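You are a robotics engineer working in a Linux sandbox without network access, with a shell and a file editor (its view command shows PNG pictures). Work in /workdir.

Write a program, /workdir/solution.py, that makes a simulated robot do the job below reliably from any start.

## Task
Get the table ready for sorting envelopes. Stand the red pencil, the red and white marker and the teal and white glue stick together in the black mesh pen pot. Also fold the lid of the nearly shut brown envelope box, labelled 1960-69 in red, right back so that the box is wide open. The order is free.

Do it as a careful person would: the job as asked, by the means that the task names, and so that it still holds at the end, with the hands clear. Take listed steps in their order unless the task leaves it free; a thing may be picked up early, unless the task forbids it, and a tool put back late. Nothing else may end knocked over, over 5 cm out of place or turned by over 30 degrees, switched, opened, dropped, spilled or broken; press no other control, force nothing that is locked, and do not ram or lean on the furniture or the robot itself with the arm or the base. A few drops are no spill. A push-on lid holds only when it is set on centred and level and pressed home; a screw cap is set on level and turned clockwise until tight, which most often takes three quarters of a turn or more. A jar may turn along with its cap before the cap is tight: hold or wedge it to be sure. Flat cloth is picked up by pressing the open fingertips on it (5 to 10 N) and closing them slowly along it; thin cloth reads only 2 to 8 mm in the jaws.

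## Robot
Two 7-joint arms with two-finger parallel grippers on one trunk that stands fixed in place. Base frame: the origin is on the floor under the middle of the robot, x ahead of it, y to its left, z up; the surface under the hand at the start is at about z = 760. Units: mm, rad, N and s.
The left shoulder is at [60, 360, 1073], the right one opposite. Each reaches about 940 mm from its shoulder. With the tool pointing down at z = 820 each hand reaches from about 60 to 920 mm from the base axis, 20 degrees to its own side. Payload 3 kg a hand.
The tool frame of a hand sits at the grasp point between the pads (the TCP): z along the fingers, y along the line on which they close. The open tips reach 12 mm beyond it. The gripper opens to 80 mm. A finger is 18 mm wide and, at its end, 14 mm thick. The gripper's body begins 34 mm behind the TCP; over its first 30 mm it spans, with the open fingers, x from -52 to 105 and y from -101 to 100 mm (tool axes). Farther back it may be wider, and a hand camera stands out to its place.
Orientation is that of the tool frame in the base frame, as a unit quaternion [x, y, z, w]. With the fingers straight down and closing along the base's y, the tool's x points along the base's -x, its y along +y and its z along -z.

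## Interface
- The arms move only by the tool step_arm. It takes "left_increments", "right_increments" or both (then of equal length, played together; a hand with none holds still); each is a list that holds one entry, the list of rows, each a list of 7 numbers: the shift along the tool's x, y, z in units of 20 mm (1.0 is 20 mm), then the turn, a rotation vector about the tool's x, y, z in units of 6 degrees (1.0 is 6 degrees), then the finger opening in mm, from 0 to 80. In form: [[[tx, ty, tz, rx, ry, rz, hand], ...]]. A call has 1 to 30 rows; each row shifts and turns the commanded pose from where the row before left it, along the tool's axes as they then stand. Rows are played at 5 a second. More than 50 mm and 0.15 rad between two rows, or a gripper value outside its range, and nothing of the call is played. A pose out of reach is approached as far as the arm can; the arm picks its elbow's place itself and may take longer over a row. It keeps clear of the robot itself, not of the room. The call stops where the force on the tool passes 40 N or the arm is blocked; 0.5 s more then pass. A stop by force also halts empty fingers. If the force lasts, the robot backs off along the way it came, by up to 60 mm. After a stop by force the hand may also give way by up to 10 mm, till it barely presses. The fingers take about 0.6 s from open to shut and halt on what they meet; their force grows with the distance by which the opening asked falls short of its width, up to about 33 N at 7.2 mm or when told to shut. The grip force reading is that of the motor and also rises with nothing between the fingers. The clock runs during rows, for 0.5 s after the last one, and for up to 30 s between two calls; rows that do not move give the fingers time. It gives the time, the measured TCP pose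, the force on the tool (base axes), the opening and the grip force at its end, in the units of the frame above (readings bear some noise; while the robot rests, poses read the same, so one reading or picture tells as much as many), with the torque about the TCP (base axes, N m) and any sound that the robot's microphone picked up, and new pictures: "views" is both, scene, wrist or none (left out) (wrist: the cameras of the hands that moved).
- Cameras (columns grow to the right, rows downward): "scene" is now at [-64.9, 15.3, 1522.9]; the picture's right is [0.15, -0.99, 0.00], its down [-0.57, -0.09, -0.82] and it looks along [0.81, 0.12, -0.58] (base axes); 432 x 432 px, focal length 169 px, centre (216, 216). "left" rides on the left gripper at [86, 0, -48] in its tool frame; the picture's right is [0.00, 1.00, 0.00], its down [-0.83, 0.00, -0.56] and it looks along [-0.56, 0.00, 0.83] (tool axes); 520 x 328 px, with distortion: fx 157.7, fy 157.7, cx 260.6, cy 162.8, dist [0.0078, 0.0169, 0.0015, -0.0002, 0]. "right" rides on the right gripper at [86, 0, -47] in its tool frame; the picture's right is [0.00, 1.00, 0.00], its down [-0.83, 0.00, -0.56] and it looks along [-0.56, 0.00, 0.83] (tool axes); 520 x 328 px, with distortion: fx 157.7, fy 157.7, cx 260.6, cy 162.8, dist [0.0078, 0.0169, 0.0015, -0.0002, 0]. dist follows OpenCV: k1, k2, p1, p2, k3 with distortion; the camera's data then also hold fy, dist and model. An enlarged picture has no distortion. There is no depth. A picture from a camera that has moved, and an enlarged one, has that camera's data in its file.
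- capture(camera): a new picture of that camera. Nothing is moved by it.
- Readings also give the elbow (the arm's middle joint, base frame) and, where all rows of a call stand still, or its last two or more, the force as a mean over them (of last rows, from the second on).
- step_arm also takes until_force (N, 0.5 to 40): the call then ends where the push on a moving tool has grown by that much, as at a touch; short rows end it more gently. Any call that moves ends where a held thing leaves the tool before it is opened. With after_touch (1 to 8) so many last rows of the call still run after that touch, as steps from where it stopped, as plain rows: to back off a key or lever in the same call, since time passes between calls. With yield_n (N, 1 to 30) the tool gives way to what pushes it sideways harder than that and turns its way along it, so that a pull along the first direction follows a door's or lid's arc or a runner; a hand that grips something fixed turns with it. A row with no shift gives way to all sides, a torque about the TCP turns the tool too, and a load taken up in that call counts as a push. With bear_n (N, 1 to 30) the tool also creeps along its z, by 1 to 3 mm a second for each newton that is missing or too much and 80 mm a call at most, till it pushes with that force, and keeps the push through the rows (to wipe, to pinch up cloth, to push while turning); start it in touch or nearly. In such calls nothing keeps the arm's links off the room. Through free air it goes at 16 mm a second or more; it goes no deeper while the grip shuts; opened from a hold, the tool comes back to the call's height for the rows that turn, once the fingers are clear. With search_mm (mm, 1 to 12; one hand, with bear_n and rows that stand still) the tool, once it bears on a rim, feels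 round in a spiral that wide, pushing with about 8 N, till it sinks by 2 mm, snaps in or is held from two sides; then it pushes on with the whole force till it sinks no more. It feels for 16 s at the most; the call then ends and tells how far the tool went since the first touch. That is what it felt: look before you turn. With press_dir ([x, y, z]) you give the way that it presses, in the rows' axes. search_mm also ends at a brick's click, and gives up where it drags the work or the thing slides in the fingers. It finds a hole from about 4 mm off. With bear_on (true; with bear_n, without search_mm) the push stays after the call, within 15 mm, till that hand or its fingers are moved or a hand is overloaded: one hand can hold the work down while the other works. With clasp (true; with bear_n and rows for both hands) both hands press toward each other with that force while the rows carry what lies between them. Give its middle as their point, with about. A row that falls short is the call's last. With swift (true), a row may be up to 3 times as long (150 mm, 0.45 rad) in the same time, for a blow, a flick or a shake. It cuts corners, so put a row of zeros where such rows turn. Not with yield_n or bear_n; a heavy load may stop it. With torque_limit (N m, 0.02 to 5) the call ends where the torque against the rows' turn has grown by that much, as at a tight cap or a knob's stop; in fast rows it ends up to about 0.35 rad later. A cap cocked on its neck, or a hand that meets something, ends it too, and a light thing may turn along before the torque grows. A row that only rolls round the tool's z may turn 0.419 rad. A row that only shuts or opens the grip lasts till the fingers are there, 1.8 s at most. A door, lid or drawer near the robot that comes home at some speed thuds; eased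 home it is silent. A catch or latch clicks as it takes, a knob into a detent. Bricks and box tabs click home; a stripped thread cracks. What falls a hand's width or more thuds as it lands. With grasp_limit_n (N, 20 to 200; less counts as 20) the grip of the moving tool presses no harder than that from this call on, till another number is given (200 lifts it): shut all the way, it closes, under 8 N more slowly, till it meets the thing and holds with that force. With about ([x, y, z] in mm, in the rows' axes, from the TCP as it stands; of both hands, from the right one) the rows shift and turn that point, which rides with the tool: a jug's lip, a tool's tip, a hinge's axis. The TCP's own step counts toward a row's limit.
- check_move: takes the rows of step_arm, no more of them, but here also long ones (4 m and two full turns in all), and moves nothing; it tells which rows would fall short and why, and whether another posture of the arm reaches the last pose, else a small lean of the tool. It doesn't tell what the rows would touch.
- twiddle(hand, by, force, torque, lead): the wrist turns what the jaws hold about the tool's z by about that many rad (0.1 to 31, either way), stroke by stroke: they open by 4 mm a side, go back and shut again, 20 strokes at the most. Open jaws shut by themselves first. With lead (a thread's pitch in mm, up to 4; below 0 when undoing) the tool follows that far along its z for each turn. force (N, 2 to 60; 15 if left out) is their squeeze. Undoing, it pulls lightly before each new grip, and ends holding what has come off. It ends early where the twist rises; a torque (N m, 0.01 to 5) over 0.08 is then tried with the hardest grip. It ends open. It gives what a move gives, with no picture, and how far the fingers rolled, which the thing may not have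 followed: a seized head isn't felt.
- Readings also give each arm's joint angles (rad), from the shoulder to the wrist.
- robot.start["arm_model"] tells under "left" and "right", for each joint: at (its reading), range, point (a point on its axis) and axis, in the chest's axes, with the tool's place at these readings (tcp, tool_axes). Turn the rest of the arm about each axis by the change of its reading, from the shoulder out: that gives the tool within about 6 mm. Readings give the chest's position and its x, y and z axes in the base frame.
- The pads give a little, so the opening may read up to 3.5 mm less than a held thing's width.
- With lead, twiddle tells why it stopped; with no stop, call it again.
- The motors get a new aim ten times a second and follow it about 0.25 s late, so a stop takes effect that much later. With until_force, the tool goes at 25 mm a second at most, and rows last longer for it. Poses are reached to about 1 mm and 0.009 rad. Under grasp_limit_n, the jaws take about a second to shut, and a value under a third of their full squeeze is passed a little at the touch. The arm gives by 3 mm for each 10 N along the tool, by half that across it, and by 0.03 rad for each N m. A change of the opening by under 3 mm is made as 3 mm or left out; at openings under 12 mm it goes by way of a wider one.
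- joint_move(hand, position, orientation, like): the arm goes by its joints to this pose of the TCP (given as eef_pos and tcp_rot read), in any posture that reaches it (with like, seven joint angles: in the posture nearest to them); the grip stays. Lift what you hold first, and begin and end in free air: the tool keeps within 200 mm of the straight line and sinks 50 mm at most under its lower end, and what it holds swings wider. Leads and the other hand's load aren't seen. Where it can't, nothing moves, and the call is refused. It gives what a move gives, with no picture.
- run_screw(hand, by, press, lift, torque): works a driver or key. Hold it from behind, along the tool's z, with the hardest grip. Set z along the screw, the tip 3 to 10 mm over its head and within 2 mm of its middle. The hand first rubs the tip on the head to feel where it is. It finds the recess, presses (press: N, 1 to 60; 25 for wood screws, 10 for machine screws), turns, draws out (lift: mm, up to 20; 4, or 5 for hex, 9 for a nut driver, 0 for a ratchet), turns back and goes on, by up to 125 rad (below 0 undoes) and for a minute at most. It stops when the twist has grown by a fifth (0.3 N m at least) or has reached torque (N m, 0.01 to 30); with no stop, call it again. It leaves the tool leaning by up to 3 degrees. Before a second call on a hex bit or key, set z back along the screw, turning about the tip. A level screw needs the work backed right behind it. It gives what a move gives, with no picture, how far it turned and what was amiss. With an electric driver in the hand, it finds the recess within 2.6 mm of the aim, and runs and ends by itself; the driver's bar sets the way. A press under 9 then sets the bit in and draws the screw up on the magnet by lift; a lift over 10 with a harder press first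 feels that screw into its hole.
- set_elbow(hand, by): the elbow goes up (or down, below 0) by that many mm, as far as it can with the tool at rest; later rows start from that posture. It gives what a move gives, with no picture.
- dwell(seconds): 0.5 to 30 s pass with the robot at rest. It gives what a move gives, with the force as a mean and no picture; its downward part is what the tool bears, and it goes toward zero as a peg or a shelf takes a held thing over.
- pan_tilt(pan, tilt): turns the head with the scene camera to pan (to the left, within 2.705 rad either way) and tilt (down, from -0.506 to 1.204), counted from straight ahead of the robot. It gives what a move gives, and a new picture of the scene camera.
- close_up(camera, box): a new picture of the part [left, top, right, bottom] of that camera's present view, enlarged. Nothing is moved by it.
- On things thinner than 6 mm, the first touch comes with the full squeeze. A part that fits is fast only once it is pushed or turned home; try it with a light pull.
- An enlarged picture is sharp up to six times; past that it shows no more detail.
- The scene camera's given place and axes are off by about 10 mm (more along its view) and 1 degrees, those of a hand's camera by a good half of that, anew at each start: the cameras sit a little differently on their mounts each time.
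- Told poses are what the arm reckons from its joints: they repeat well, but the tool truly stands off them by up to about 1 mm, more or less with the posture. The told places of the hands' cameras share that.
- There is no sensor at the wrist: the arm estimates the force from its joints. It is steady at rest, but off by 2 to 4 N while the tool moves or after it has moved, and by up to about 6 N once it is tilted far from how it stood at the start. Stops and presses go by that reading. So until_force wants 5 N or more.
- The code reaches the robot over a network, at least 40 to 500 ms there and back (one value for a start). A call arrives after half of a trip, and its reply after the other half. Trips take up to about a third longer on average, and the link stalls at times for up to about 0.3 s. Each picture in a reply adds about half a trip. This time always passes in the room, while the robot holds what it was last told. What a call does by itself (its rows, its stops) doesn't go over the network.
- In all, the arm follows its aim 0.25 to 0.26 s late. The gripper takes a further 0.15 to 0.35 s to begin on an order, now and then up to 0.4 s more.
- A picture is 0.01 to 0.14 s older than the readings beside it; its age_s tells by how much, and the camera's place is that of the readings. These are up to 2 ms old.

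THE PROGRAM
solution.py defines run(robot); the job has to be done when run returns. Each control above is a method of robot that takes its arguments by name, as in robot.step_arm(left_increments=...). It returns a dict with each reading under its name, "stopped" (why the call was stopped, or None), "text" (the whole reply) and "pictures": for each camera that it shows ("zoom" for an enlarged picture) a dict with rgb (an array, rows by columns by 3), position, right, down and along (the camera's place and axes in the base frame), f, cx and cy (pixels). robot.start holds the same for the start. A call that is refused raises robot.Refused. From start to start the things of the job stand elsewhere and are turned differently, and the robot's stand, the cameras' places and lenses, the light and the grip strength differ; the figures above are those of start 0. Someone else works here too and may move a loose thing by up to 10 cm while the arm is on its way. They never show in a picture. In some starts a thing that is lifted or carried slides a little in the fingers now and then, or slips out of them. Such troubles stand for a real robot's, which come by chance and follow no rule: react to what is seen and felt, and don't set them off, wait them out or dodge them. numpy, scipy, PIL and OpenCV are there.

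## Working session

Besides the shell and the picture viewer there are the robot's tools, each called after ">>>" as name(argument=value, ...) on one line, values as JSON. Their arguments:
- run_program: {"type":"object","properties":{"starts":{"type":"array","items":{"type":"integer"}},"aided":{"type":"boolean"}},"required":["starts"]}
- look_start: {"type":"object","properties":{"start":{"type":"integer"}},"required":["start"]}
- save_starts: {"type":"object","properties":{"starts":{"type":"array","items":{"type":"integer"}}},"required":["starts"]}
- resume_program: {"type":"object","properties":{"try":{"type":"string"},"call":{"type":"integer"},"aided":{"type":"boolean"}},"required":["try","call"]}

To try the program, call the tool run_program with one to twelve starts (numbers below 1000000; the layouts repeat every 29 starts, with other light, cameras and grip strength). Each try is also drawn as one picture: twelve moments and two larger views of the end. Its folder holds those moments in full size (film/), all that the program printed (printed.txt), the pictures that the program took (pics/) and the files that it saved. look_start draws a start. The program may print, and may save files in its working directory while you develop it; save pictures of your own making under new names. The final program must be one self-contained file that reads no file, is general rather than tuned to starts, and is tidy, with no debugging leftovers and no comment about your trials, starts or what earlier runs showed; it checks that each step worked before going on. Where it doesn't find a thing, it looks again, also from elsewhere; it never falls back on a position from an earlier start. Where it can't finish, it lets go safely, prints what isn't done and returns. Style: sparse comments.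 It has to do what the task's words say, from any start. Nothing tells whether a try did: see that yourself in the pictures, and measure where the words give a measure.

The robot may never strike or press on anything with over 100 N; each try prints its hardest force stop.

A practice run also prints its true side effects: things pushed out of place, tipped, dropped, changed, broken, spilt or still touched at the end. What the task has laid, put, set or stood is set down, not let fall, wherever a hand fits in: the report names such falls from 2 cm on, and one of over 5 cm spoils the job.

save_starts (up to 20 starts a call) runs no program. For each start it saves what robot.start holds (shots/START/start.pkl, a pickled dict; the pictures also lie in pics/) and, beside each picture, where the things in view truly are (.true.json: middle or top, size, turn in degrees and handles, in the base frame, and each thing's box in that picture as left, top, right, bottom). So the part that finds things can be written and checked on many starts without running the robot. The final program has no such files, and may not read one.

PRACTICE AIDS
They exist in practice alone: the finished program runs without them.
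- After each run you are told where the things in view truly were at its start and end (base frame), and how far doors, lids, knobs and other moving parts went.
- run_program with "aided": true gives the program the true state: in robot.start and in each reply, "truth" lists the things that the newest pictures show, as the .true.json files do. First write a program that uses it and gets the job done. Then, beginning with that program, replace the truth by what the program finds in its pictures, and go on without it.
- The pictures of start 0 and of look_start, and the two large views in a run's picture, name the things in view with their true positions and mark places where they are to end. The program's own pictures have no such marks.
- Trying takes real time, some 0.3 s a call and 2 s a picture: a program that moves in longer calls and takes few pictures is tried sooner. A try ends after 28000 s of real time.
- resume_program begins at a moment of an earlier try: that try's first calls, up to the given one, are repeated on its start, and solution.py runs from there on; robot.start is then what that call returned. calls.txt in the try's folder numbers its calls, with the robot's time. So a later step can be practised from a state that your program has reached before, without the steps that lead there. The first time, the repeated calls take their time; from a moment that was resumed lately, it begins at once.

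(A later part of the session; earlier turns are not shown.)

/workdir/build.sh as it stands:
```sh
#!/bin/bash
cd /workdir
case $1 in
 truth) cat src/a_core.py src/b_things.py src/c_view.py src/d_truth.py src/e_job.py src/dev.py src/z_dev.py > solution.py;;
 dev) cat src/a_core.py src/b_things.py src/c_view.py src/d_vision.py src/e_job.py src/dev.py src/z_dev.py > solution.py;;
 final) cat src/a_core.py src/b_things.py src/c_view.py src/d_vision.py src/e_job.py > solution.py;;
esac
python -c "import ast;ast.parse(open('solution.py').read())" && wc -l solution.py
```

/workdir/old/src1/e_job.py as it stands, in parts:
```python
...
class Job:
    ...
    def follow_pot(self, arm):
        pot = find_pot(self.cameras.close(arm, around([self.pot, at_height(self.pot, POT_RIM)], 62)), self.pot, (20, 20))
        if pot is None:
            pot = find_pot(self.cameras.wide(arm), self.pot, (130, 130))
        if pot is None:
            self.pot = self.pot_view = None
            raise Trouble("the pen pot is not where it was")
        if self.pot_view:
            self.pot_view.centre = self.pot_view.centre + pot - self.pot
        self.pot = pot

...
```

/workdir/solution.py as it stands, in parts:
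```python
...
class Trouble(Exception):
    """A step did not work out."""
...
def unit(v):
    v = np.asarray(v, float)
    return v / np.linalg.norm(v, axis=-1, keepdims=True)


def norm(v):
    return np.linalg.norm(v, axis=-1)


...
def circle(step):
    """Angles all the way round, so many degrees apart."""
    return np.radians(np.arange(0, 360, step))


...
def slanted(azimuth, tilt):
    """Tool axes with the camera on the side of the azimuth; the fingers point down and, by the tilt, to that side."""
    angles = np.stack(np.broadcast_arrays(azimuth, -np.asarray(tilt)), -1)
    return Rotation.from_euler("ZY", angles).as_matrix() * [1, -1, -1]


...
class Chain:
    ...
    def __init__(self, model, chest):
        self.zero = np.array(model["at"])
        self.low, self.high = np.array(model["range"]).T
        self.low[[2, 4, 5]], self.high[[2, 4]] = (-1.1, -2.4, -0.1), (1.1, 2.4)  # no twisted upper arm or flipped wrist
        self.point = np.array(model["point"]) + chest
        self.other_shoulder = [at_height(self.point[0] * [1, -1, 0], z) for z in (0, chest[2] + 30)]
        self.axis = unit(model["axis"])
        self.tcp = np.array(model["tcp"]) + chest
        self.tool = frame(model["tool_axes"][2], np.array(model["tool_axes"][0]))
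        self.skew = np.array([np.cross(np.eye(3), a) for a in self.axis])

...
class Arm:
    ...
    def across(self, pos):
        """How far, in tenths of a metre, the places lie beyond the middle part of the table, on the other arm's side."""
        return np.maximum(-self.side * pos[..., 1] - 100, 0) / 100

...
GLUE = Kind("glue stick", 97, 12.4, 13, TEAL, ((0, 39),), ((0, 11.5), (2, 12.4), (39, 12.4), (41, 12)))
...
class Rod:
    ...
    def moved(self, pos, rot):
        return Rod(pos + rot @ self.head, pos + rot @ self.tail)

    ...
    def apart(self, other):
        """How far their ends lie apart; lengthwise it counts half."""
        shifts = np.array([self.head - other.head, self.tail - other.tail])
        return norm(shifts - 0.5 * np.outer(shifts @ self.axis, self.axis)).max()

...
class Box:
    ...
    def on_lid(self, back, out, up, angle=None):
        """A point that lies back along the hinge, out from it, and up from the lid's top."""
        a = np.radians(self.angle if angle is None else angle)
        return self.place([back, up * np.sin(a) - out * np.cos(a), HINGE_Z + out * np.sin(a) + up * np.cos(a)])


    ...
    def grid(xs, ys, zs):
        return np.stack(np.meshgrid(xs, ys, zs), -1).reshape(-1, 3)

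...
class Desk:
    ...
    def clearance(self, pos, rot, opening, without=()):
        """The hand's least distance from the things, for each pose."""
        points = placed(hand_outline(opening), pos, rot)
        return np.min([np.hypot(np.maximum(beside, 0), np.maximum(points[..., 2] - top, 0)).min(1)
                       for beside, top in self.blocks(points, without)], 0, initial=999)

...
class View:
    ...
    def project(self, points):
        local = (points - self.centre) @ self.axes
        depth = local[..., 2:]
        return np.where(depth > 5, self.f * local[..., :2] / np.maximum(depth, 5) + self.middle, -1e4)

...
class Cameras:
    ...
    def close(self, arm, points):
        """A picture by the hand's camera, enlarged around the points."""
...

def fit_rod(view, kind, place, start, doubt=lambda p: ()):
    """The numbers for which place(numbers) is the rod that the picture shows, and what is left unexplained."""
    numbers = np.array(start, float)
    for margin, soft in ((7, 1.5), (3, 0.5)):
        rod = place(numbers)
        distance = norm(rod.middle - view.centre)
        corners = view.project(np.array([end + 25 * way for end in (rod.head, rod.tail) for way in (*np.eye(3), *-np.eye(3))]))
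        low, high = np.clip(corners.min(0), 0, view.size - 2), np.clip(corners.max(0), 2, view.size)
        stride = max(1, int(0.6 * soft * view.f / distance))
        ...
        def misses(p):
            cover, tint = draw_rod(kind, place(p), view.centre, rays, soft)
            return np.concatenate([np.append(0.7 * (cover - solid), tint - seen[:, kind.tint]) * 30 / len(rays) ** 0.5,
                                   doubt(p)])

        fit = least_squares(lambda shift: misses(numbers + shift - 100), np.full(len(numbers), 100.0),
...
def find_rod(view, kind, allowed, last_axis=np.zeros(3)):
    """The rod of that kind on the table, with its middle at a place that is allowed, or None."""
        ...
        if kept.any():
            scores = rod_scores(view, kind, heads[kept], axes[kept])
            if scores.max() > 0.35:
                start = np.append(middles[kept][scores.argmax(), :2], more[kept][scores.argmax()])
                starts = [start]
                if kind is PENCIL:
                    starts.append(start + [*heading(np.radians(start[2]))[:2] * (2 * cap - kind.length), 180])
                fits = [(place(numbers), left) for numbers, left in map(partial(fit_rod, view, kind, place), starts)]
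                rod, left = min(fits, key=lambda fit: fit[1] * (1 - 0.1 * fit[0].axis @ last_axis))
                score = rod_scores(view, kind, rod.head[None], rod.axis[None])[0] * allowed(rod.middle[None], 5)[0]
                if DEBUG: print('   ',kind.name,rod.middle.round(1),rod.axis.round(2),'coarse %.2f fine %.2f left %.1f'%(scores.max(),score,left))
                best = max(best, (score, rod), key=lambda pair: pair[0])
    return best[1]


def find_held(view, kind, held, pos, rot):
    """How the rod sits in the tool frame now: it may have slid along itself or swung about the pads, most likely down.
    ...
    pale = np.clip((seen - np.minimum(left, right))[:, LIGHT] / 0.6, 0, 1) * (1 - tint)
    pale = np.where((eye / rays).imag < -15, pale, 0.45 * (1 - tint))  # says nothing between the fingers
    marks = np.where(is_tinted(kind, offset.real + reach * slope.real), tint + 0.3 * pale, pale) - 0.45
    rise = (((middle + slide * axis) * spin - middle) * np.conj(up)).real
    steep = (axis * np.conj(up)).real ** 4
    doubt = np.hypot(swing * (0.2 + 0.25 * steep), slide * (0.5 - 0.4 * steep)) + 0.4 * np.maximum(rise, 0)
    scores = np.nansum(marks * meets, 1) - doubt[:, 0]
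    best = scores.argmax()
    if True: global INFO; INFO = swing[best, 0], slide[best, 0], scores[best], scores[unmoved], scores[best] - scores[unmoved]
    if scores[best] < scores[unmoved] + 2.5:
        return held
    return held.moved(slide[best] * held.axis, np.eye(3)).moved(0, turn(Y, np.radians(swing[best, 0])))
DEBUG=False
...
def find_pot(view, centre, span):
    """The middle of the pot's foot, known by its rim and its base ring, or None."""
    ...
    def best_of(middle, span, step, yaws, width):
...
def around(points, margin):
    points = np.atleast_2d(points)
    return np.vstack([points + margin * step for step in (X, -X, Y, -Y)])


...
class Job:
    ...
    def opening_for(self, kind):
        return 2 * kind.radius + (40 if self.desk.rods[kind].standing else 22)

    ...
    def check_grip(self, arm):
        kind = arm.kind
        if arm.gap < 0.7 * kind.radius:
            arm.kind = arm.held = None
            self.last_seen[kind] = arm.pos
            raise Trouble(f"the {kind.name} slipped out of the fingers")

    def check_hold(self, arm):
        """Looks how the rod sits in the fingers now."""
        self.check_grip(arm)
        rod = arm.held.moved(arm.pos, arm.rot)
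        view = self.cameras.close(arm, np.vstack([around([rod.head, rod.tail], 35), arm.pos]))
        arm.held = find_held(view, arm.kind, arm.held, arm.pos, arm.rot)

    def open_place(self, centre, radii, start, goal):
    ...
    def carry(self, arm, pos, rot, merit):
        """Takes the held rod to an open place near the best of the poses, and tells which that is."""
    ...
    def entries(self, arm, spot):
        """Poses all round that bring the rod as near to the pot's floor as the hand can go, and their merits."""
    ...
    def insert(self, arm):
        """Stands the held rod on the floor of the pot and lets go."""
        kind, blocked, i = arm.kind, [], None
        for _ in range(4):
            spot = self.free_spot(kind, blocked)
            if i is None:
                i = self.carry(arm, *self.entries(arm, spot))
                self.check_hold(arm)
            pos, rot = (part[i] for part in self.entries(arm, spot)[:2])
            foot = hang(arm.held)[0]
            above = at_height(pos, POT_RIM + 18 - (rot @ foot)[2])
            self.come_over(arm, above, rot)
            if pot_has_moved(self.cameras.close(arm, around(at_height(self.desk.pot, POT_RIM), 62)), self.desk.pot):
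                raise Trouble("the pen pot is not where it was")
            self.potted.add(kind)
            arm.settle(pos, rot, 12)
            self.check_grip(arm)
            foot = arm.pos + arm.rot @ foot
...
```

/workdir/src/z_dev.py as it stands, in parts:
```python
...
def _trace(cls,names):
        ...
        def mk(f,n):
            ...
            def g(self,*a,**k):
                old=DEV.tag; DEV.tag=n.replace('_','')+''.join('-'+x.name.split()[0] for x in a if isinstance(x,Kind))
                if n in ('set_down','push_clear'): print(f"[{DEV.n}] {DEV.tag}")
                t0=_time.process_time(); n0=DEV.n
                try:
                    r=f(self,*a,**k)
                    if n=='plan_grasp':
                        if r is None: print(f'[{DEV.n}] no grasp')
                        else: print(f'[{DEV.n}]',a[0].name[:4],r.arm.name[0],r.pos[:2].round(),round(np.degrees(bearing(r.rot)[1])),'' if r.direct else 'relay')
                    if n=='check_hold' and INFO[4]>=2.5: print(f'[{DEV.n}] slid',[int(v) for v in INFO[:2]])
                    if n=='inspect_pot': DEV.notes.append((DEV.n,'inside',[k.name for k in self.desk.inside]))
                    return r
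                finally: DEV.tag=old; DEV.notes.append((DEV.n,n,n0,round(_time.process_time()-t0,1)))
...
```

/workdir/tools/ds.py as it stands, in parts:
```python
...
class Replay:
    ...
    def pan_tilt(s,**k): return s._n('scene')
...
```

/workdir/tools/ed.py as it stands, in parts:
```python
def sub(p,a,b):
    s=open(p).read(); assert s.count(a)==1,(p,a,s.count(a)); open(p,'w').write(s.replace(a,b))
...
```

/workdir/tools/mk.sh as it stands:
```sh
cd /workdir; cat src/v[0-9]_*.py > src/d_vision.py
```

View /workdir/view/m.png

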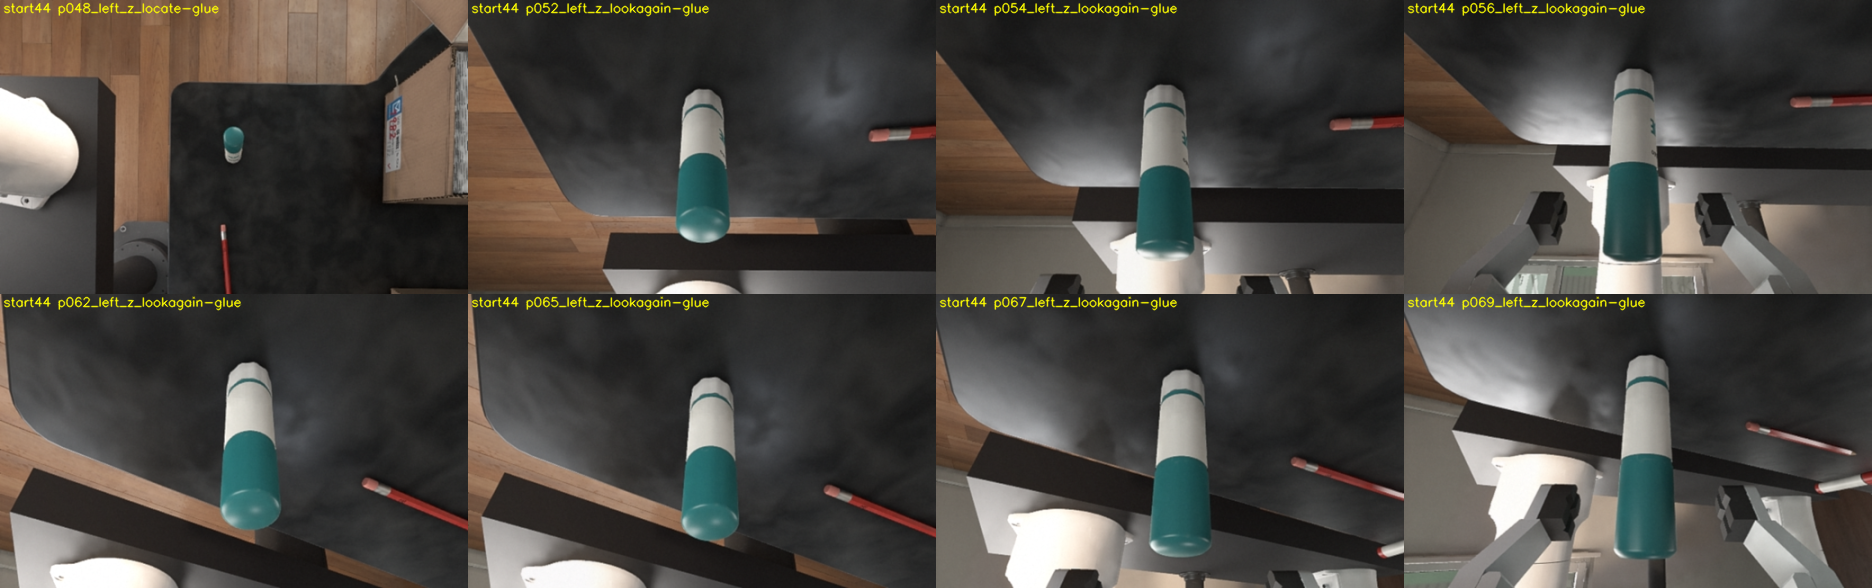

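```bash
cd /workdir; mkdir -p old/src4 && cp src/*.py old/src4/; cat tools/ed.py; python - <<'E'
import sys,re; sys.path.insert(0,'tools')
from ed import *
for p in (V2,V3,V4):
    s=open(p).read()
    s=s.replace('''    if DEBUG:
        far = norm(grid - grid[best]) > 25
        global INFO; INFO = rim[best], base[best], scores[best], scores[far].max() if far.any() else 0
''','')
    s=''.join(l for l in s.splitlines(True) if 'DEBUG' not in l and 'global INFO' not in l)
    open(p,'w').write(s)
sub(V2,'def fit_rod(view, kind, place, start, doubt=lambda p: ()):','def fit_rod(view, kind, place, start):')
sub(V2,'''            return np.concatenate([np.append(0.7 * (cover - solid), tint - seen[:, kind.tint]) * 30 / len(rays) ** 0.5,
                                   doubt(p)])
''','''            return np.append(0.7 * (cover - solid), tint - seen[:, kind.tint]) * 30 / len(rays) ** 0.5
''')
sub(V2,'''                rod, left = min(fits, key=lambda fit: fit[1] * (1 - 0.1 * fit[0].axis @ last_axis))
''','''                rod = min(fits, key=lambda fit: fit[1] * (1 - 0.1 * fit[0].axis @ last_axis))[0]
''')
sub(E,'''        """Looks how the rod sits in the fingers now."""
        self.check_grip(arm)
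        rod = arm.held.moved(arm.pos, arm.rot)
        view = self.cameras.close(arm, np.vstack([around([rod.head, rod.tail], 35), arm.pos]))
        arm.held = find_held(view, arm.kind, arm.held, arm.pos, arm.rot)
''','''        """Looks how the rod sits in the fingers now, and tells by how much that has changed."""
        self.check_grip(arm)
        before, rod = arm.held, arm.held.moved(arm.pos, arm.rot)
        view = self.cameras.close(arm, np.vstack([around([rod.head, rod.tail], 35), arm.pos]))
        arm.held = find_held(view, arm.kind, before, arm.pos, arm.rot)
        return arm.held.apart(before)
''')
sub(E,'''                i = self.carry(arm, *self.entries(arm, spot))
                self.check_hold(arm)
''','''                i = self.carry(arm, *self.entries(arm, spot))
                if self.check_hold(arm) > 6 and kind is GLUE:
                    raise Trouble(f"the {kind.name} has slid in the fingers and needs a new grasp")
''')
sub('src/z_dev.py',"if n=='check_hold' and INFO[4]>=2.5: print(f'[{DEV.n}] slid',[int(v) for v in INFO[:2]])","if n=='check_hold' and r>0: print(f'[{DEV.n}] slid',round(r))")
E
sh tools/mk.sh; ./build.sh final; grep -n "DEBUG\|INFO" solution.py; awk 'length>120{print FILENAME":"NR": "length}' solution.py; python -m pyflakes solution.py 2>&1 | head
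```

```text
def sub(p,a,b):
    s=open(p).read(); assert s.count(a)==1,(p,a,s.count(a)); open(p,'w').write(s.replace(a,b))
def between(p,a,b,new):
    s=open(p).read(); assert s.count(a)==1,(p,a,s.count(a)); i=s.index(a); j=s.index(b,i+1) if b else len(s); open(p,'w').write(s[:i]+new+s[j:])
A='src/a_core.py'; B='src/b_things.py'; C='src/c_view.py'; E='src/e_job.py'; V1='src/v1_calib.py'; V2='src/v2_rods.py'; V3='src/v3_pot.py'; V4='src/v4_box.py'
1441 solution.py
solution.py:153: 121
solution.py:473: 122
solution.py:610: 127
solution.py:811: 124
solution.py:837: 128
solution.py:991: 121
solution.py:1004: 121
solution.py:1007: 123
solution.py:1055: 126
solution.py:1110: 122
solution.py:1114: 121
solution.py:1122: 124
python3.13: No module named pyflakes
```

```bash
cd /workdir; python - <<'E'
import sys,re; sys.path.insert(0,'tools')
from ed import *
sub(A,'''        self.low[[2, 4, 5]], self.high[[2, 4]] = (-1.1, -2.4, -0.1), (1.1, 2.4)  # no twisted upper arm or flipped wrist
''','''        self.low[[2, 4, 5]], self.high[[2, 4]] = (-1.1, -2.4, -0.1), (1.1, 2.4)  # no twisted arm or flipped wrist
''')
E
for n in 153 473 610 811 837 991 1004 1007 1055 1110 1114 1122; do sed -n "${n}p" solution.py; done
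python - <<'E'
# unused names
import ast,collections
src=open('/workdir/solution.py').read(); t=ast.parse(src)
uses=collections.Counter()
for n in ast.walk(t):
    if isinstance(n,ast.Name) and isinstance(n.ctx,ast.Load): uses[n.id]+=1
    if isinstance(n,ast.Attribute) and isinstance(n.ctx,ast.Load): uses[n.attr]+=1
for n in ast.walk(t):
    if isinstance(n,(ast.FunctionDef,ast.ClassDef)) and not uses[n.name] and not n.name.startswith('__'): print('unused def',n.name)
    if isinstance(n,ast.alias) and not uses[n.asname or n.name]: print('unused import',n.name)
    if isinstance(n,ast.Name) and isinstance(n.ctx,ast.Store) and not uses[n.id] and n.id!='_': print('unused var',n.id,n.lineno)
    if isinstance(n,ast.Attribute) and isinstance(n.ctx,ast.Store) and not uses[n.attr]: print('unused attr',n.attr,n.lineno)
    if isinstance(n,ast.FunctionDef):
        loads={m.id for m in ast.walk(n) if isinstance(m,ast.Name) and isinstance(m.ctx,ast.Load)}
        for m in ast.walk(n):
            if isinstance(m,ast.Name) and isinstance(m.ctx,ast.Store) and m.id not in loads and m.id!='_': print('unused local',n.name,m.id)
        for a in n.args.args:
            if a.arg not in loads and a.arg!='self': print('unused arg',n.name,a.arg)
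E
```

```text
        """How far, in tenths of a metre, the places lie beyond the middle part of the table, on the other arm's side."""
        reply = self.robot.pan_tilt(pan=float(np.arctan2(aim[1], aim[0])), tilt=float(np.arctan2(-aim[2], norm(aim[:2]))))
        corners = view.project(np.array([end + 25 * way for end in (rod.head, rod.tail) for way in (*np.eye(3), *-np.eye(3))]))
    pairs = np.array([[[box.on_lid(0, out, up, angle) for out in range(15, 115, 5)] for up in (-7, 7)] for angle in angles])
        box = best_of((box.x, box.y), (4 * step, 4 * step), step, box.yaw + np.radians(np.arange(-3, 4) * step * 0.7), width)[1]
                spot = pot if pot is not None else find_pot(self.cameras.close(arm, around(spot, 230)), spot, (190, 190))
        return np.where(room > 0.15, 2 * np.minimum(room, 0.5) + np.minimum(clear, 25) / 20 - 0.4 * arm.across(pos), -99)
        """Places, azimuths and tilts for the tool, the tilt that stands the rod up if it is held by an end, and merits."""
            rod = find_rod(view, kind, lambda points, more: norm((points - before.middle)[:, :2]) < reach + more, before.axis)
            line = rod.middle + pivot * rod.axis + np.outer(along - pivot, unit(rod.axis + length * way / (spot - pivot)))
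                clear = desk.clearance(np.array(pos), slanted(azimuth, tilt), self.opening_for(kind), [kind]).clip(0, 30)
        azimuth, tilt, side, back = np.array(list(product(circle(10), np.radians([0, -20, 25, 42]), (1, -1), (0, 4, 10)))).T
```

```bash
cd /workdir; python - <<'E'
import sys,re; sys.path.insert(0,'tools')
from ed import *
sub(A,'''"""How far, in tenths of a metre, the places lie beyond the middle part of the table, on the other arm's side."""''',
'''"""How far, in tenths of a metre, the places lie on the other arm's part of the table."""''')
sub(C,'''        reply = self.robot.pan_tilt(pan=float(np.arctan2(aim[1], aim[0])), tilt=float(np.arctan2(-aim[2], norm(aim[:2]))))
''','''        pan, tilt = np.arctan2([aim[1], -aim[2]], [aim[0], norm(aim[:2])]).tolist()
        reply = self.robot.pan_tilt(pan=pan, tilt=tilt)
''')
sub(V2,'''        corners = view.project(np.array([end + 25 * way for end in (rod.head, rod.tail) for way in (*np.eye(3), *-np.eye(3))]))
''','''        corners = view.project(np.vstack([end + step * np.eye(3) for end in (rod.head, rod.tail) for step in (-25, 25)]))
''')
sub(V2,'''        corners = view.project(np.vstack([end + step * np.eye(3) for end in (rod.head, rod.tail) for step in (-25, 25)]))
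''','''        corners = view.project(np.vstack([end + mm * np.eye(3) for end in (rod.head, rod.tail) for mm in (-25, 25)]))
''')
sub(V4,'''    pairs = np.array([[[box.on_lid(0, out, up, angle) for out in range(15, 115, 5)] for up in (-7, 7)] for angle in angles])
''','''    pairs = np.array([[[box.on_lid(0, out, up, a) for out in range(15, 115, 5)] for up in (-7, 7)] for a in angles])
''')
sub(V4,'''        box = best_of((box.x, box.y), (4 * step, 4 * step), step, box.yaw + np.radians(np.arange(-3, 4) * step * 0.7), width)[1]
''','''        yaws = box.yaw + np.radians(np.arange(-3, 4) * step * 0.7)
        box = best_of((box.x, box.y), (4 * step, 4 * step), step, yaws, width)[1]
''')
sub(E,'''                spot = pot if pot is not None else find_pot(self.cameras.close(arm, around(spot, 230)), spot, (190, 190))
                if spot is None:
                    break
''','''                if pot is None:
                    pot = find_pot(self.cameras.close(arm, around(spot, 230)), spot, (190, 190))
                if pot is None:
                    break
                spot = pot
''')
sub(E,'''        return np.where(room > 0.15, 2 * np.minimum(room, 0.5) + np.minimum(clear, 25) / 20 - 0.4 * arm.across(pos), -99)
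''','''        merit = 2 * np.minimum(room, 0.5) + np.minimum(clear, 25) / 20 - 0.4 * arm.across(pos)
        return np.where(room > 0.15, merit, -99)
''')
sub(E,'''"""Places, azimuths and tilts for the tool, the tilt that stands the rod up if it is held by an end, and merits."""''',
'''"""Tuples of the tool's place, azimuth and tilt, the tilt that then stands the rod up if any, and a merit."""''')
sub(E,'''            rod = find_rod(view, kind, lambda points, more: norm((points - before.middle)[:, :2]) < reach + more, before.axis)
''','''            rod = find_rod(view, kind, lambda p, more: norm((p - before.middle)[:, :2]) < reach + more, before.axis)
''')
sub(E,'''            line = rod.middle + pivot * rod.axis + np.outer(along - pivot, unit(rod.axis + length * way / (spot - pivot)))
''','''            turned = unit(rod.axis + length * way / (spot - pivot))
            line = rod.middle + pivot * rod.axis + np.outer(along - pivot, turned)
''')
sub(E,'''                clear = desk.clearance(np.array(pos), slanted(azimuth, tilt), self.opening_for(kind), [kind]).clip(0, 30)
                merit = clear.max() + clear.mean() + 0.1 * np.minimum(room, 120).mean()
''','''                clear = desk.clearance(np.array(pos), slanted(azimuth, tilt), self.opening_for(kind), [kind])
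                merit = min(clear.max(), 30) + np.minimum(clear, 30).mean() + 0.1 * np.minimum(room, 120).mean()
''')
sub(E,'''        azimuth, tilt, side, back = np.array(list(product(circle(10), np.radians([0, -20, 25, 42]), (1, -1), (0, 4, 10)))).T
''','''        options = product(circle(10), np.radians([0, -20, 25, 42]), (1, -1), (0, 4, 10))
        azimuth, tilt, side, back = np.array(list(options)).T
''')
E
sh tools/mk.sh; ./build.sh final; awk 'length>120{print FILENAME":"NR": "length}' solution.py; grep -n "#" solution.py; ./build.sh dev
```

```text
1448 solution.py
80:# ---------------------------------------------------------------- arms
88:        self.low[[2, 4, 5]], self.high[[2, 4]] = (-1.1, -2.4, -0.1), (1.1, 2.4)  # no twisted arm or flipped wrist
247:# ---------------------------------------------------------------- things
391:# ---------------------------------------------------------------- cameras
496:# ---------------------------------------------------------------- seeing
707:    pale = np.where((eye / rays).imag < -15, pale, 0.45 * (1 - tint))  # says nothing between the fingers
846:# ---------------------------------------------------------------- the job
884:    # -- finding things
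1000:    # -- grasping
1153:    # -- carrying
1262:    # -- into the pot
1276:            # It is no longer than the pot is deep, so it goes in aslant, with the fingers in the middle of the mouth.
1330:                self.potted.add(kind)  # it may have slipped into the pot
1344:    # -- the lid
1399:    # -- all of it
1511 solution.py
```

>>> run_program(starts=[40,44,45,47,52,53,54,55,56,57,58,59], aided=true)

```text
start 40: the program ran to its end; ended at 368 s after 187 calls; force stops 0; side effects: none; picture: runs/020_start40/film.png
truly, at the start (base frame, mm): glue stick middle [372.0, 192.0, 808.0], turned -170.0 degrees; pen pot middle [527.0, -438.0, 809.0], turned 85.0 degrees; marker pen middle [387.0, -86.0, 769.0], turned 102.0 degrees; pencil middle [419.0, 171.0, 764.0], turned 83.0 degrees; sixties envelope box lid middle [889.0, 35.0, 907.0], turned to 18.2 degrees (shut 0.0, open 178.0); first-day cover stack middle [702.0, 372.0, 820.0], turned -91.0 degrees; first-day cover stack middle [715.0, 372.0, 820.0], turned -91.0 degrees; first-day cover stack middle [729.0, 372.0, 820.0], turned -91.0 degrees; first-day cover stack middle [742.0, 371.0, 820.0], turned -91.0 degrees; first-day cover stack middle [755.0, 371.0, 820.0], turned -91.0 degrees; first-day cover stack middle [770.0, 371.0, 820.0], turned -91.0 degrees; first-day cover stack middle [784.0, 371.0, 820.0], turned -91.0 degrees; first-day cover stack middle [795.0, 371.0, 820.0], turned -91.0 degrees; first-day cover stack middle [807.0, 371.0, 820.0], turned -91.0 degrees
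truly, at the end (base frame, mm): glue stick middle [512.0, -435.0, 812.0], turned 175.0 degrees; pen pot middle [527.0, -438.0, 809.0], turned 85.0 degrees; marker pen middle [547.0, -439.0, 831.0], turned 124.0 degrees; pencil middle [528.0, -469.0, 850.0], turned 89.0 degrees; sixties envelope box lid middle [890.0, 254.0, 894.0], turned to 180.1 degrees (shut 0.0, open 178.0)
truly, parts that move: sixties envelope box lid turns from 0 (shut) to 178 (open) degrees: 18.2 at the start, 18.2 to 180.1 on the way, 180.1 at the end; seventies envelope box lid turns from 0 (shut) to 178 (open) degrees: 212 at the start, 212 to 212 on the way, 212 at the end
[46] glue r [374. 191.] 0 
[98] mark r [376. -41.] 44 
[127] penc r [413. 110.] 44 
the right arm: stopped in row 14 (right hand): the held thing left the tool
[139] setdown
[149] penc r [518. -28.] 44 
[157] penc r [577.  13.] 44 
Done.
real 550 cpu 14 calls 187

start 44: the program ran to its end; ended at 671 s after 421 calls; force stops 0; side effects: none; picture: runs/020_start44/film.png
truly, at the start (base frame, mm): glue stick middle [395.0, 358.0, 808.0], turned 3.0 degrees; pen pot middle [576.0, -11.0, 809.0], turned -89.0 degrees; marker pen middle [341.0, -74.0, 769.0], turned 19.0 degrees; pencil middle [388.0, 159.0, 764.0], turned -85.0 degrees; sixties envelope box lid middle [839.0, 35.0, 907.0], turned to 18.2 degrees (shut 0.0, open 178.0)
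truly, at the end (base frame, mm): glue stick middle [591.0, -15.0, 812.0], turned -10.0 degrees; pen pot middle [577.0, -10.0, 809.0], turned -88.0 degrees; marker pen middle [567.0, 0.0, 831.0], turned -81.0 degrees; pencil middle [559.0, -35.0, 850.0], turned -128.0 degrees; sixties envelope box lid middle [841.0, 256.0, 894.0], turned to 180.1 degrees (shut 0.0, open 178.0)
truly, parts that move: sixties envelope box lid turns from 0 (shut) to 178 (open) degrees: 18.2 at the start, 18.2 to 180.1 on the way, 180.1 at the end
[48] glue l [394. 359.] -25 
[57] glue l [387. 357.] -25 
[62] glue l [396. 358.] -25 
[74] slid 7
the glue stick has slid in the fingers and needs a new grasp
[74] setdown
[77] setdown
[87] glue r [497.  82.] 44 
the glue stick would not go into the pot
[116] setdown
[119] setdown
[129] glue r [ 489. -184.] 44 
the glue stick would not go into the pot
[159] setdown
[160] slid 11
[179] glue r [ 439. -165.] 44 
the right arm: stopped in row 18 (right hand): the held thing left the tool
[191] setdown
[201] glue l [550. -57.] 0 
[257] mark l [295. -88.] 44 
the left arm: stopped in row 4 (left hand): the held thing left the tool
[271] setdown
[281] mark l [301. -91.] 26 
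the marker would not go into the pot
[312] setdown
[313] slid 3
[332] mark l [ 417. -202.] 35 
[367] penc l [393.  96.] 44 
the left arm: stopped in row 5 (left hand): the held thing left the tool
[379] setdown
[389] penc l [404.  86.] 44 
Done.
real 856 cpu 29 calls 421

start 45: the program ran to its end; ended at 403 s after 222 calls; force stops 0; side effects: none; picture: runs/020_start45/film.png
truly, at the start (base frame, mm): glue stick middle [584.0, 248.0, 808.0], turned 117.0 degrees; pen pot middle [349.0, -34.0, 809.0], turned 100.0 degrees; marker pen middle [455.0, -7.0, 769.0], turned 97.0 degrees; pencil middle [466.0, 162.0, 764.0], turned -35.0 degrees; sixties envelope box lid middle [839.0, 35.0, 907.0], turned to 18.2 degrees (shut 0.0, open 178.0); first-day cover stack middle [695.0, -138.0, 820.0], turned -88.0 degrees; first-day cover stack middle [706.0, -138.0, 820.0], turned -88.0 degrees; first-day cover stack middle [720.0, -137.0, 820.0], turned -88.0 degrees; first-day cover stack middle [652.0, 372.0, 820.0], turned -91.0 degrees; first-day cover stack middle [736.0, -137.0, 820.0], turned -88.0 degrees; first-day cover stack middle [665.0, 372.0, 820.0], turned -91.0 degrees
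truly, at the end (base frame, mm): glue stick middle [335.0, -47.0, 812.0], turned -133.0 degrees; pen pot middle [349.0, -34.0, 809.0], turned 100.0 degrees; marker pen middle [370.0, -33.0, 831.0], turned -64.0 degrees; pencil middle [326.0, -24.0, 842.0], turned -12.0 degrees; sixties envelope box lid middle [840.0, 254.0, 894.0], turned to 180.1 degrees (shut 0.0, open 178.0)
truly, parts that move: sixties envelope box lid turns from 0 (shut) to 178 (open) degrees: 18.2 at the start, 18.2 to 180.1 on the way, 180.1 at the end
[48] glue l [584. 248.] 0 
the left arm: stopped in row 13 (left hand): the held thing left the tool
[59] setdown
[71] glue l [482. 193.] 0 
   [84] heard thud
the left arm: stopped in row 8 (left hand): the held thing left the tool
[84] setdown
[94] glue l [388. 139.] 26 
[100] glue l [386. 142.] 26 
[112] slid 4
[154] mark l [469.  38.] 44 
[170] slid 6
[190] penc r [425. 215.] 44 
Done.
real 550 cpu 17 calls 222

start 47: the program ran to its end; ended at 406 s after 244 calls; force stops 0; side effects: none; picture: runs/020_start47/film.png
truly, at the start (base frame, mm): glue stick middle [355.0, 257.0, 808.0], turned 166.0 degrees; pen pot middle [518.0, -436.0, 809.0], turned -162.0 degrees; marker pen middle [472.0, -154.0, 769.0], turned 13.0 degrees; pencil middle [557.0, 111.0, 764.0], turned -46.0 degrees; sixties envelope box lid middle [889.0, -15.0, 907.0], turned to 18.2 degrees (shut 0.0, open 178.0)
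truly, at the end (base frame, mm): glue stick middle [502.0, -433.0, 812.0], turned -31.0 degrees; pen pot middle [518.0, -436.0, 809.0], turned -162.0 degrees; marker pen middle [537.0, -435.0, 831.0], turned 124.0 degrees; pencil middle [516.0, -467.0, 849.0], turned 86.0 degrees; sixties envelope box lid middle [890.0, 204.0, 894.0], turned to 180.1 degrees (shut 0.0, open 178.0)
truly, parts that move: sixties envelope box lid turns from 0 (shut) to 178 (open) degrees: 18.2 at the start, 18.2 to 180.1 on the way, 180.1 at the end; seventies envelope box lid turns from 0 (shut) to 178 (open) degrees: 212 at the start, 212 to 212 on the way, 212 at the end
[48] glue r [355. 257.] 0 
[62] slid 10
the glue stick has slid in the fingers and needs a new grasp
[62] setdown
[66] slid 5
[82] glue r [494. -60.] 0 
the right arm: stopped in row 10 (right hand): the held thing left the tool
[93] setdown
[103] glue r [ 480. -101.] 0 
[115] slid 9
the glue stick has slid in the fingers and needs a new grasp
[115] setdown
[135] glue r [470.   4.] 0 
[187] mark r [ 503. -138.] 44 
[216] penc r [515. 154.] 44 
Done.
real 515 cpu 20 calls 244

start 52: the program ran to its end; ended at 347 s after 186 calls; force stops 0; side effects: none; picture: runs/020_start52/film.png
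truly, at the start (base frame, mm): glue stick middle [393.0, 71.0, 808.0], turned -129.0 degrees; pen pot middle [434.0, -189.0, 809.0], turned 0.0 degrees; marker pen middle [527.0, 26.0, 769.0], turned -6.0 degrees; pencil middle [531.0, 160.0, 764.0], turned -176.0 degrees; sixties envelope box lid middle [839.0, 85.0, 907.0], turned to 18.2 degrees (shut 0.0, open 178.0)
truly, at the end (base frame, mm): glue stick middle [418.0, -190.0, 812.0], turned -127.0 degrees; pen pot middle [434.0, -190.0, 809.0], turned 0.0 degrees; marker pen middle [454.0, -192.0, 831.0], turned 176.0 degrees; pencil middle [435.0, -159.0, 849.0], turned 102.0 degrees; sixties envelope box lid middle [840.0, 304.0, 894.0], turned to 180.1 degrees (shut 0.0, open 178.0)
truly, parts that move: sixties envelope box lid turns from 0 (shut) to 178 (open) degrees: 18.2 at the start, 18.2 to 180.1 on the way, 180.1 at the end
[49] glue r [393.  72.] 0 
[101] mark r [480.  32.] 44 
the right arm: stopped in row 4 (right hand): the held thing left the tool
[115] setdown
[125] mark r [475.  31.] 26 
[156] penc r [469. 156.] 44 
Done.
real 522 cpu 14 calls 186

start 53: the program ran to its end; ended at 387 s after 190 calls; force stops 0; side effects: none; picture: runs/020_start53/film.png
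truly, at the start (base frame, mm): glue stick middle [320.0, 131.0, 808.0], turned -82.0 degrees; pen pot middle [486.0, -209.0, 809.0], turned -92.0 degrees; marker pen middle [321.0, -53.0, 769.0], turned 100.0 degrees; pencil middle [442.0, 241.0, 764.0], turned 171.0 degrees; sixties envelope box lid middle [839.0, 85.0, 907.0], turned to 18.2 degrees (shut 0.0, open 178.0)
truly, at the end (base frame, mm): glue stick middle [470.0, -211.0, 812.0], turned -82.0 degrees; pen pot middle [486.0, -210.0, 809.0], turned -92.0 degrees; marker pen middle [506.0, -211.0, 831.0], turned -179.0 degrees; pencil middle [495.0, -181.0, 849.0], turned 85.0 degrees; sixties envelope box lid middle [840.0, 304.0, 894.0], turned to 180.1 degrees (shut 0.0, open 178.0)
truly, parts that move: sixties envelope box lid turns from 0 (shut) to 178 (open) degrees: 18.2 at the start, 18.2 to 180.1 on the way, 180.1 at the end
[46] glue r [320. 131.] 0 
[98] mark r [311.  -7.] 44 
the right arm: stopped in row 5 (right hand): the held thing left the tool
[110] setdown
[120] mark r [328.  -0.] 44 
[128] mark r [369.  39.] 44 
[142] slid 4
[160] penc r [380. 251.] 35 
[175] slid 8
Done.
real 556 cpu 13 calls 190

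start 54: the program ran to its end; ended at 367 s after 215 calls; force stops 0; side effects: none; picture: runs/020_start54/film.png
truly, at the start (base frame, mm): glue stick middle [579.0, 298.0, 808.0], turned -178.0 degrees; pen pot middle [477.0, -84.0, 809.0], turned -138.0 degrees; marker pen middle [617.0, -65.0, 769.0], turned -94.0 degrees; pencil middle [594.0, 33.0, 764.0], turned 6.0 degrees; sixties envelope box lid middle [889.0, 35.0, 907.0], turned to 18.2 degrees (shut 0.0, open 178.0); first-day cover stack middle [702.0, 372.0, 820.0], turned -91.0 degrees; first-day cover stack middle [715.0, 372.0, 820.0], turned -91.0 degrees; first-day cover stack middle [729.0, 372.0, 820.0], turned -91.0 degrees; first-day cover stack middle [742.0, 372.0, 820.0], turned -91.0 degrees
truly, at the end (base frame, mm): glue stick middle [487.0, -94.0, 812.0], turned -179.0 degrees; pen pot middle [477.0, -85.0, 809.0], turned -139.0 degrees; marker pen middle [462.0, -74.0, 831.0], turned 154.0 degrees; pencil middle [453.0, -107.0, 850.0], turned -141.0 degrees; sixties envelope box lid middle [889.0, 254.0, 894.0], turned to 180.1 degrees (shut 0.0, open 178.0)
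truly, parts that move: sixties envelope box lid turns from 0 (shut) to 178 (open) degrees: 18.2 at the start, 18.2 to 180.1 on the way, 180.1 at the end
[48] glue l [581. 298.] 0 
[102] mark r [ 614. -112.] 44 
[110] mark r [ 594. -166.] 0 relay
[116] no grasp
[116] pushclear-marker
[128] mark r [ 600. -177.] 44 
[158] penc l [561.  29.] 0 relay
[170] setdown
[184] penc l [537. 163.] 44 
Done.
real 481 cpu 16 calls 215

start 55: the program ran to its end; ended at 322 s after 185 calls; force stops 0; side effects: none; picture: runs/020_start55/film.png
truly, at the start (base frame, mm): glue stick middle [507.0, 100.0, 808.0], turned 9.0 degrees; pen pot middle [402.0, -514.0, 809.0], turned -33.0 degrees; marker pen middle [356.0, -151.0, 769.0], turned -110.0 degrees; pencil middle [483.0, -174.0, 764.0], turned 118.0 degrees; sixties envelope box lid middle [789.0, -15.0, 907.0], turned to 18.2 degrees (shut 0.0, open 178.0)
truly, at the end (base frame, mm): glue stick middle [387.0, -499.0, 812.0], turned -164.0 degrees; pen pot middle [402.0, -514.0, 809.0], turned -33.0 degrees; marker pen middle [408.0, -534.0, 831.0], turned 90.0 degrees; pencil middle [374.0, -529.0, 849.0], turned -161.0 degrees; sixties envelope box lid middle [790.0, 204.0, 894.0], turned to 180.1 degrees (shut 0.0, open 178.0)
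truly, parts that move: sixties envelope box lid turns from 0 (shut) to 178 (open) degrees: 18.2 at the start, 18.2 to 180.1 on the way, 180.1 at the end
[49] glue r [505. 100.] -25 
[62] slid 12
the glue stick has slid in the fingers and needs a new grasp
[62] setdown
[65] setdown
[75] glue r [373.  -5.] 44 
[128] mark r [ 350. -251.] 44 
[157] penc r [ 453. -120.] 44 
Done.
real 449 cpu 14 calls 185

start 56: the program ran to its end; ended at 383 s after 228 calls; force stops 0; side effects: none; picture: runs/020_start56/film.png
truly, at the start (base frame, mm): glue stick middle [393.0, -8.0, 808.0], turned -129.0 degrees; pen pot middle [383.0, -407.0, 809.0], turned 22.0 degrees; marker pen middle [442.0, -69.0, 769.0], turned 82.0 degrees; pencil middle [573.0, -18.0, 764.0], turned -174.0 degrees; sixties envelope box lid middle [889.0, 35.0, 907.0], turned to 18.2 degrees (shut 0.0, open 178.0); first-day cover stack middle [702.0, 372.0, 820.0], turned -91.0 degrees
truly, at the end (base frame, mm): glue stick middle [369.0, -404.0, 812.0], turned -144.0 degrees; pen pot middle [383.0, -407.0, 809.0], turned 22.0 degrees; marker pen middle [401.0, -408.0, 831.0], turned 115.0 degrees; pencil middle [388.0, -438.0, 850.0], turned -80.0 degrees; sixties envelope box lid middle [890.0, 254.0, 894.0], turned to 180.1 degrees (shut 0.0, open 178.0)
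truly, parts that move: sixties envelope box lid turns from 0 (shut) to 178 (open) degrees: 18.2 at the start, 18.2 to 180.1 on the way, 180.1 at the end
[53] glue r [393.  -7.] -25 
[105] mark r [ 434. -117.] 44 
the right arm: stopped in row 29 (right hand): the held thing left the tool
[117] setdown
[127] mark r [ 532. -214.] 44 
[156] penc r [511. -26.] 35 
the right arm: stopped in row 5 (right hand): the held thing left the tool
[168] setdown
[178] penc r [504. -44.] 35 
the right arm: stopped in row 4 (right hand): the held thing left the tool
[190] setdown
[200] penc r [498. -51.] 35 
[213] slid 10
Done.
real 488 cpu 16 calls 228

start 57: the program ran to its end; ended at 431 s after 264 calls; force stops 0; side effects: none; picture: runs/020_start57/film.png
truly, at the start (base frame, mm): glue stick middle [433.0, 94.0, 808.0], turned 154.0 degrees; pen pot middle [494.0, -225.0, 809.0], turned 94.0 degrees; marker pen middle [428.0, -58.0, 769.0], turned 74.0 degrees; pencil middle [339.0, -54.0, 764.0], turned 64.0 degrees; sixties envelope box lid middle [839.0, -15.0, 907.0], turned to 18.2 degrees (shut 0.0, open 178.0); first-day cover stack middle [652.0, 322.0, 820.0], turned -91.0 degrees; first-day cover stack middle [665.0, 322.0, 820.0], turned -91.0 degrees; first-day cover stack middle [679.0, 322.0, 820.0], turned -91.0 degrees; first-day cover stack middle [692.0, 321.0, 820.0], turned -91.0 degrees; first-day cover stack middle [705.0, 321.0, 820.0], turned -91.0 degrees; first-day cover stack middle [720.0, 321.0, 820.0], turned -91.0 degrees; first-day cover stack middle [734.0, 321.0, 820.0], turned -91.0 degrees; first-day cover stack middle [745.0, 321.0, 820.0], turned -91.0 degrees; first-day cover stack middle [757.0, 321.0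, 820.0], turned -91.0 degrees; first-day cover stack middle [770.0, 321.0, 820.0], turned -91.0 degrees; first-day cover stack middle [785.0, 321.0, 820.0], turned -91.0 degrees
truly, at the end (base frame, mm): glue stick middle [495.0, -211.0, 812.0], turned -65.0 degrees; pen pot middle [494.0, -225.0, 809.0], turned 94.0 degrees; marker pen middle [493.0, -243.0, 831.0], turned 93.0 degrees; pencil middle [524.0, -236.0, 850.0], turned -15.0 degrees; sixties envelope box lid middle [840.0, 204.0, 894.0], turned to 180.1 degrees (shut 0.0, open 178.0)
truly, parts that move: sixties envelope box lid turns from 0 (shut) to 178 (open) degrees: 18.2 at the start, 18.2 to 180.1 on the way, 180.1 at the end
[46] glue r [433.  94.] 0 
the right arm: stopped in row 14 (right hand): the held thing left the tool
[57] setdown
[67] glue r [496. -46.] 44 
the right arm: stopped in row 4 (right hand): the held thing left the tool
[79] setdown
[89] glue r [503. -39.] 35 
the right arm: stopped in row 4 (right hand): the held thing left the tool
[101] setdown
[111] glue r [511. -39.] 26 
the right arm: stopped in row 4 (right hand): the held thing left the tool
[123] setdown
[133] glue r [512. -38.] 44 
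the glue stick slipped out of the fingers
[185] mark r [439. -13.] 44 
the right arm: stopped in row 11 (right hand): the held thing left the tool
[197] setdown
[207] mark r [481.   8.] 44 
[236] penc r [365.   3.] 44 
Done.
real 578 cpu 23 calls 264

start 58: the program ran to its end; ended at 373 s after 178 calls; force stops 0; side effects: none; picture: runs/020_start58/film.png
truly, at the start (base frame, mm): glue stick middle [501.0, 443.0, 808.0], turned -95.0 degrees; pen pot middle [446.0, -254.0, 809.0], turned -67.0 degrees; marker pen middle [446.0, -26.0, 769.0], turned 79.0 degrees; pencil middle [419.0, 183.0, 764.0], turned 53.0 degrees; sixties envelope box lid middle [839.0, 85.0, 907.0], turned to 18.2 degrees (shut 0.0, open 178.0)
truly, at the end (base frame, mm): glue stick middle [461.0, -253.0, 812.0], turned 175.0 degrees; pen pot middle [447.0, -255.0, 809.0], turned -67.0 degrees; marker pen middle [433.0, -255.0, 831.0], turned -176.0 degrees; pencil middle [447.0, -287.0, 850.0], turned 84.0 degrees; sixties envelope box lid middle [840.0, 304.0, 894.0], turned to 180.1 degrees (shut 0.0, open 178.0)
truly, parts that move: sixties envelope box lid turns from 0 (shut) to 178 (open) degrees: 18.2 at the start, 18.2 to 180.1 on the way, 180.1 at the end
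[51] glue l [501. 444.] 0 
[114] mark r [454.  19.] 44 
[127] slid 4
[148] penc l [383. 135.] 44 
Done.
real 539 cpu 14 calls 178

start 59: the program ran to its end; ended at 265 s after 158 calls; force stops 0; side effects: none; picture: runs/020_start59/film.png
truly, at the start (base frame, mm): glue stick middle [475.0, 67.0, 808.0], turned -133.0 degrees; pen pot middle [383.0, -217.0, 809.0], turned 98.0 degrees; marker pen middle [433.0, -65.0, 769.0], turned -97.0 degrees; pencil middle [584.0, 64.0, 764.0], turned -56.0 degrees; sixties envelope box lid middle [839.0, 35.0, 907.0], turned to 18.2 degrees (shut 0.0, open 178.0)
truly, at the end (base frame, mm): glue stick middle [366.0, -216.0, 812.0], turned -133.0 degrees; pen pot middle [383.0, -217.0, 809.0], turned 98.0 degrees; marker pen middle [400.0, -218.0, 831.0], turned 129.0 degrees; pencil middle [389.0, -248.0, 849.0], turned 105.0 degrees; sixties envelope box lid middle [839.0, 253.0, 894.0], turned to 180.1 degrees (shut 0.0, open 178.0)
truly, parts that move: sixties envelope box lid turns from 0 (shut) to 178 (open) degrees: 18.2 at the start, 18.2 to 180.1 on the way, 180.1 at the end
[46] glue l [475.  67.] 0 
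[101] mark r [440. -19.] 44 
[130] penc r [550. 114.] 44 
Done.
real 408 cpu 12 calls 158
```

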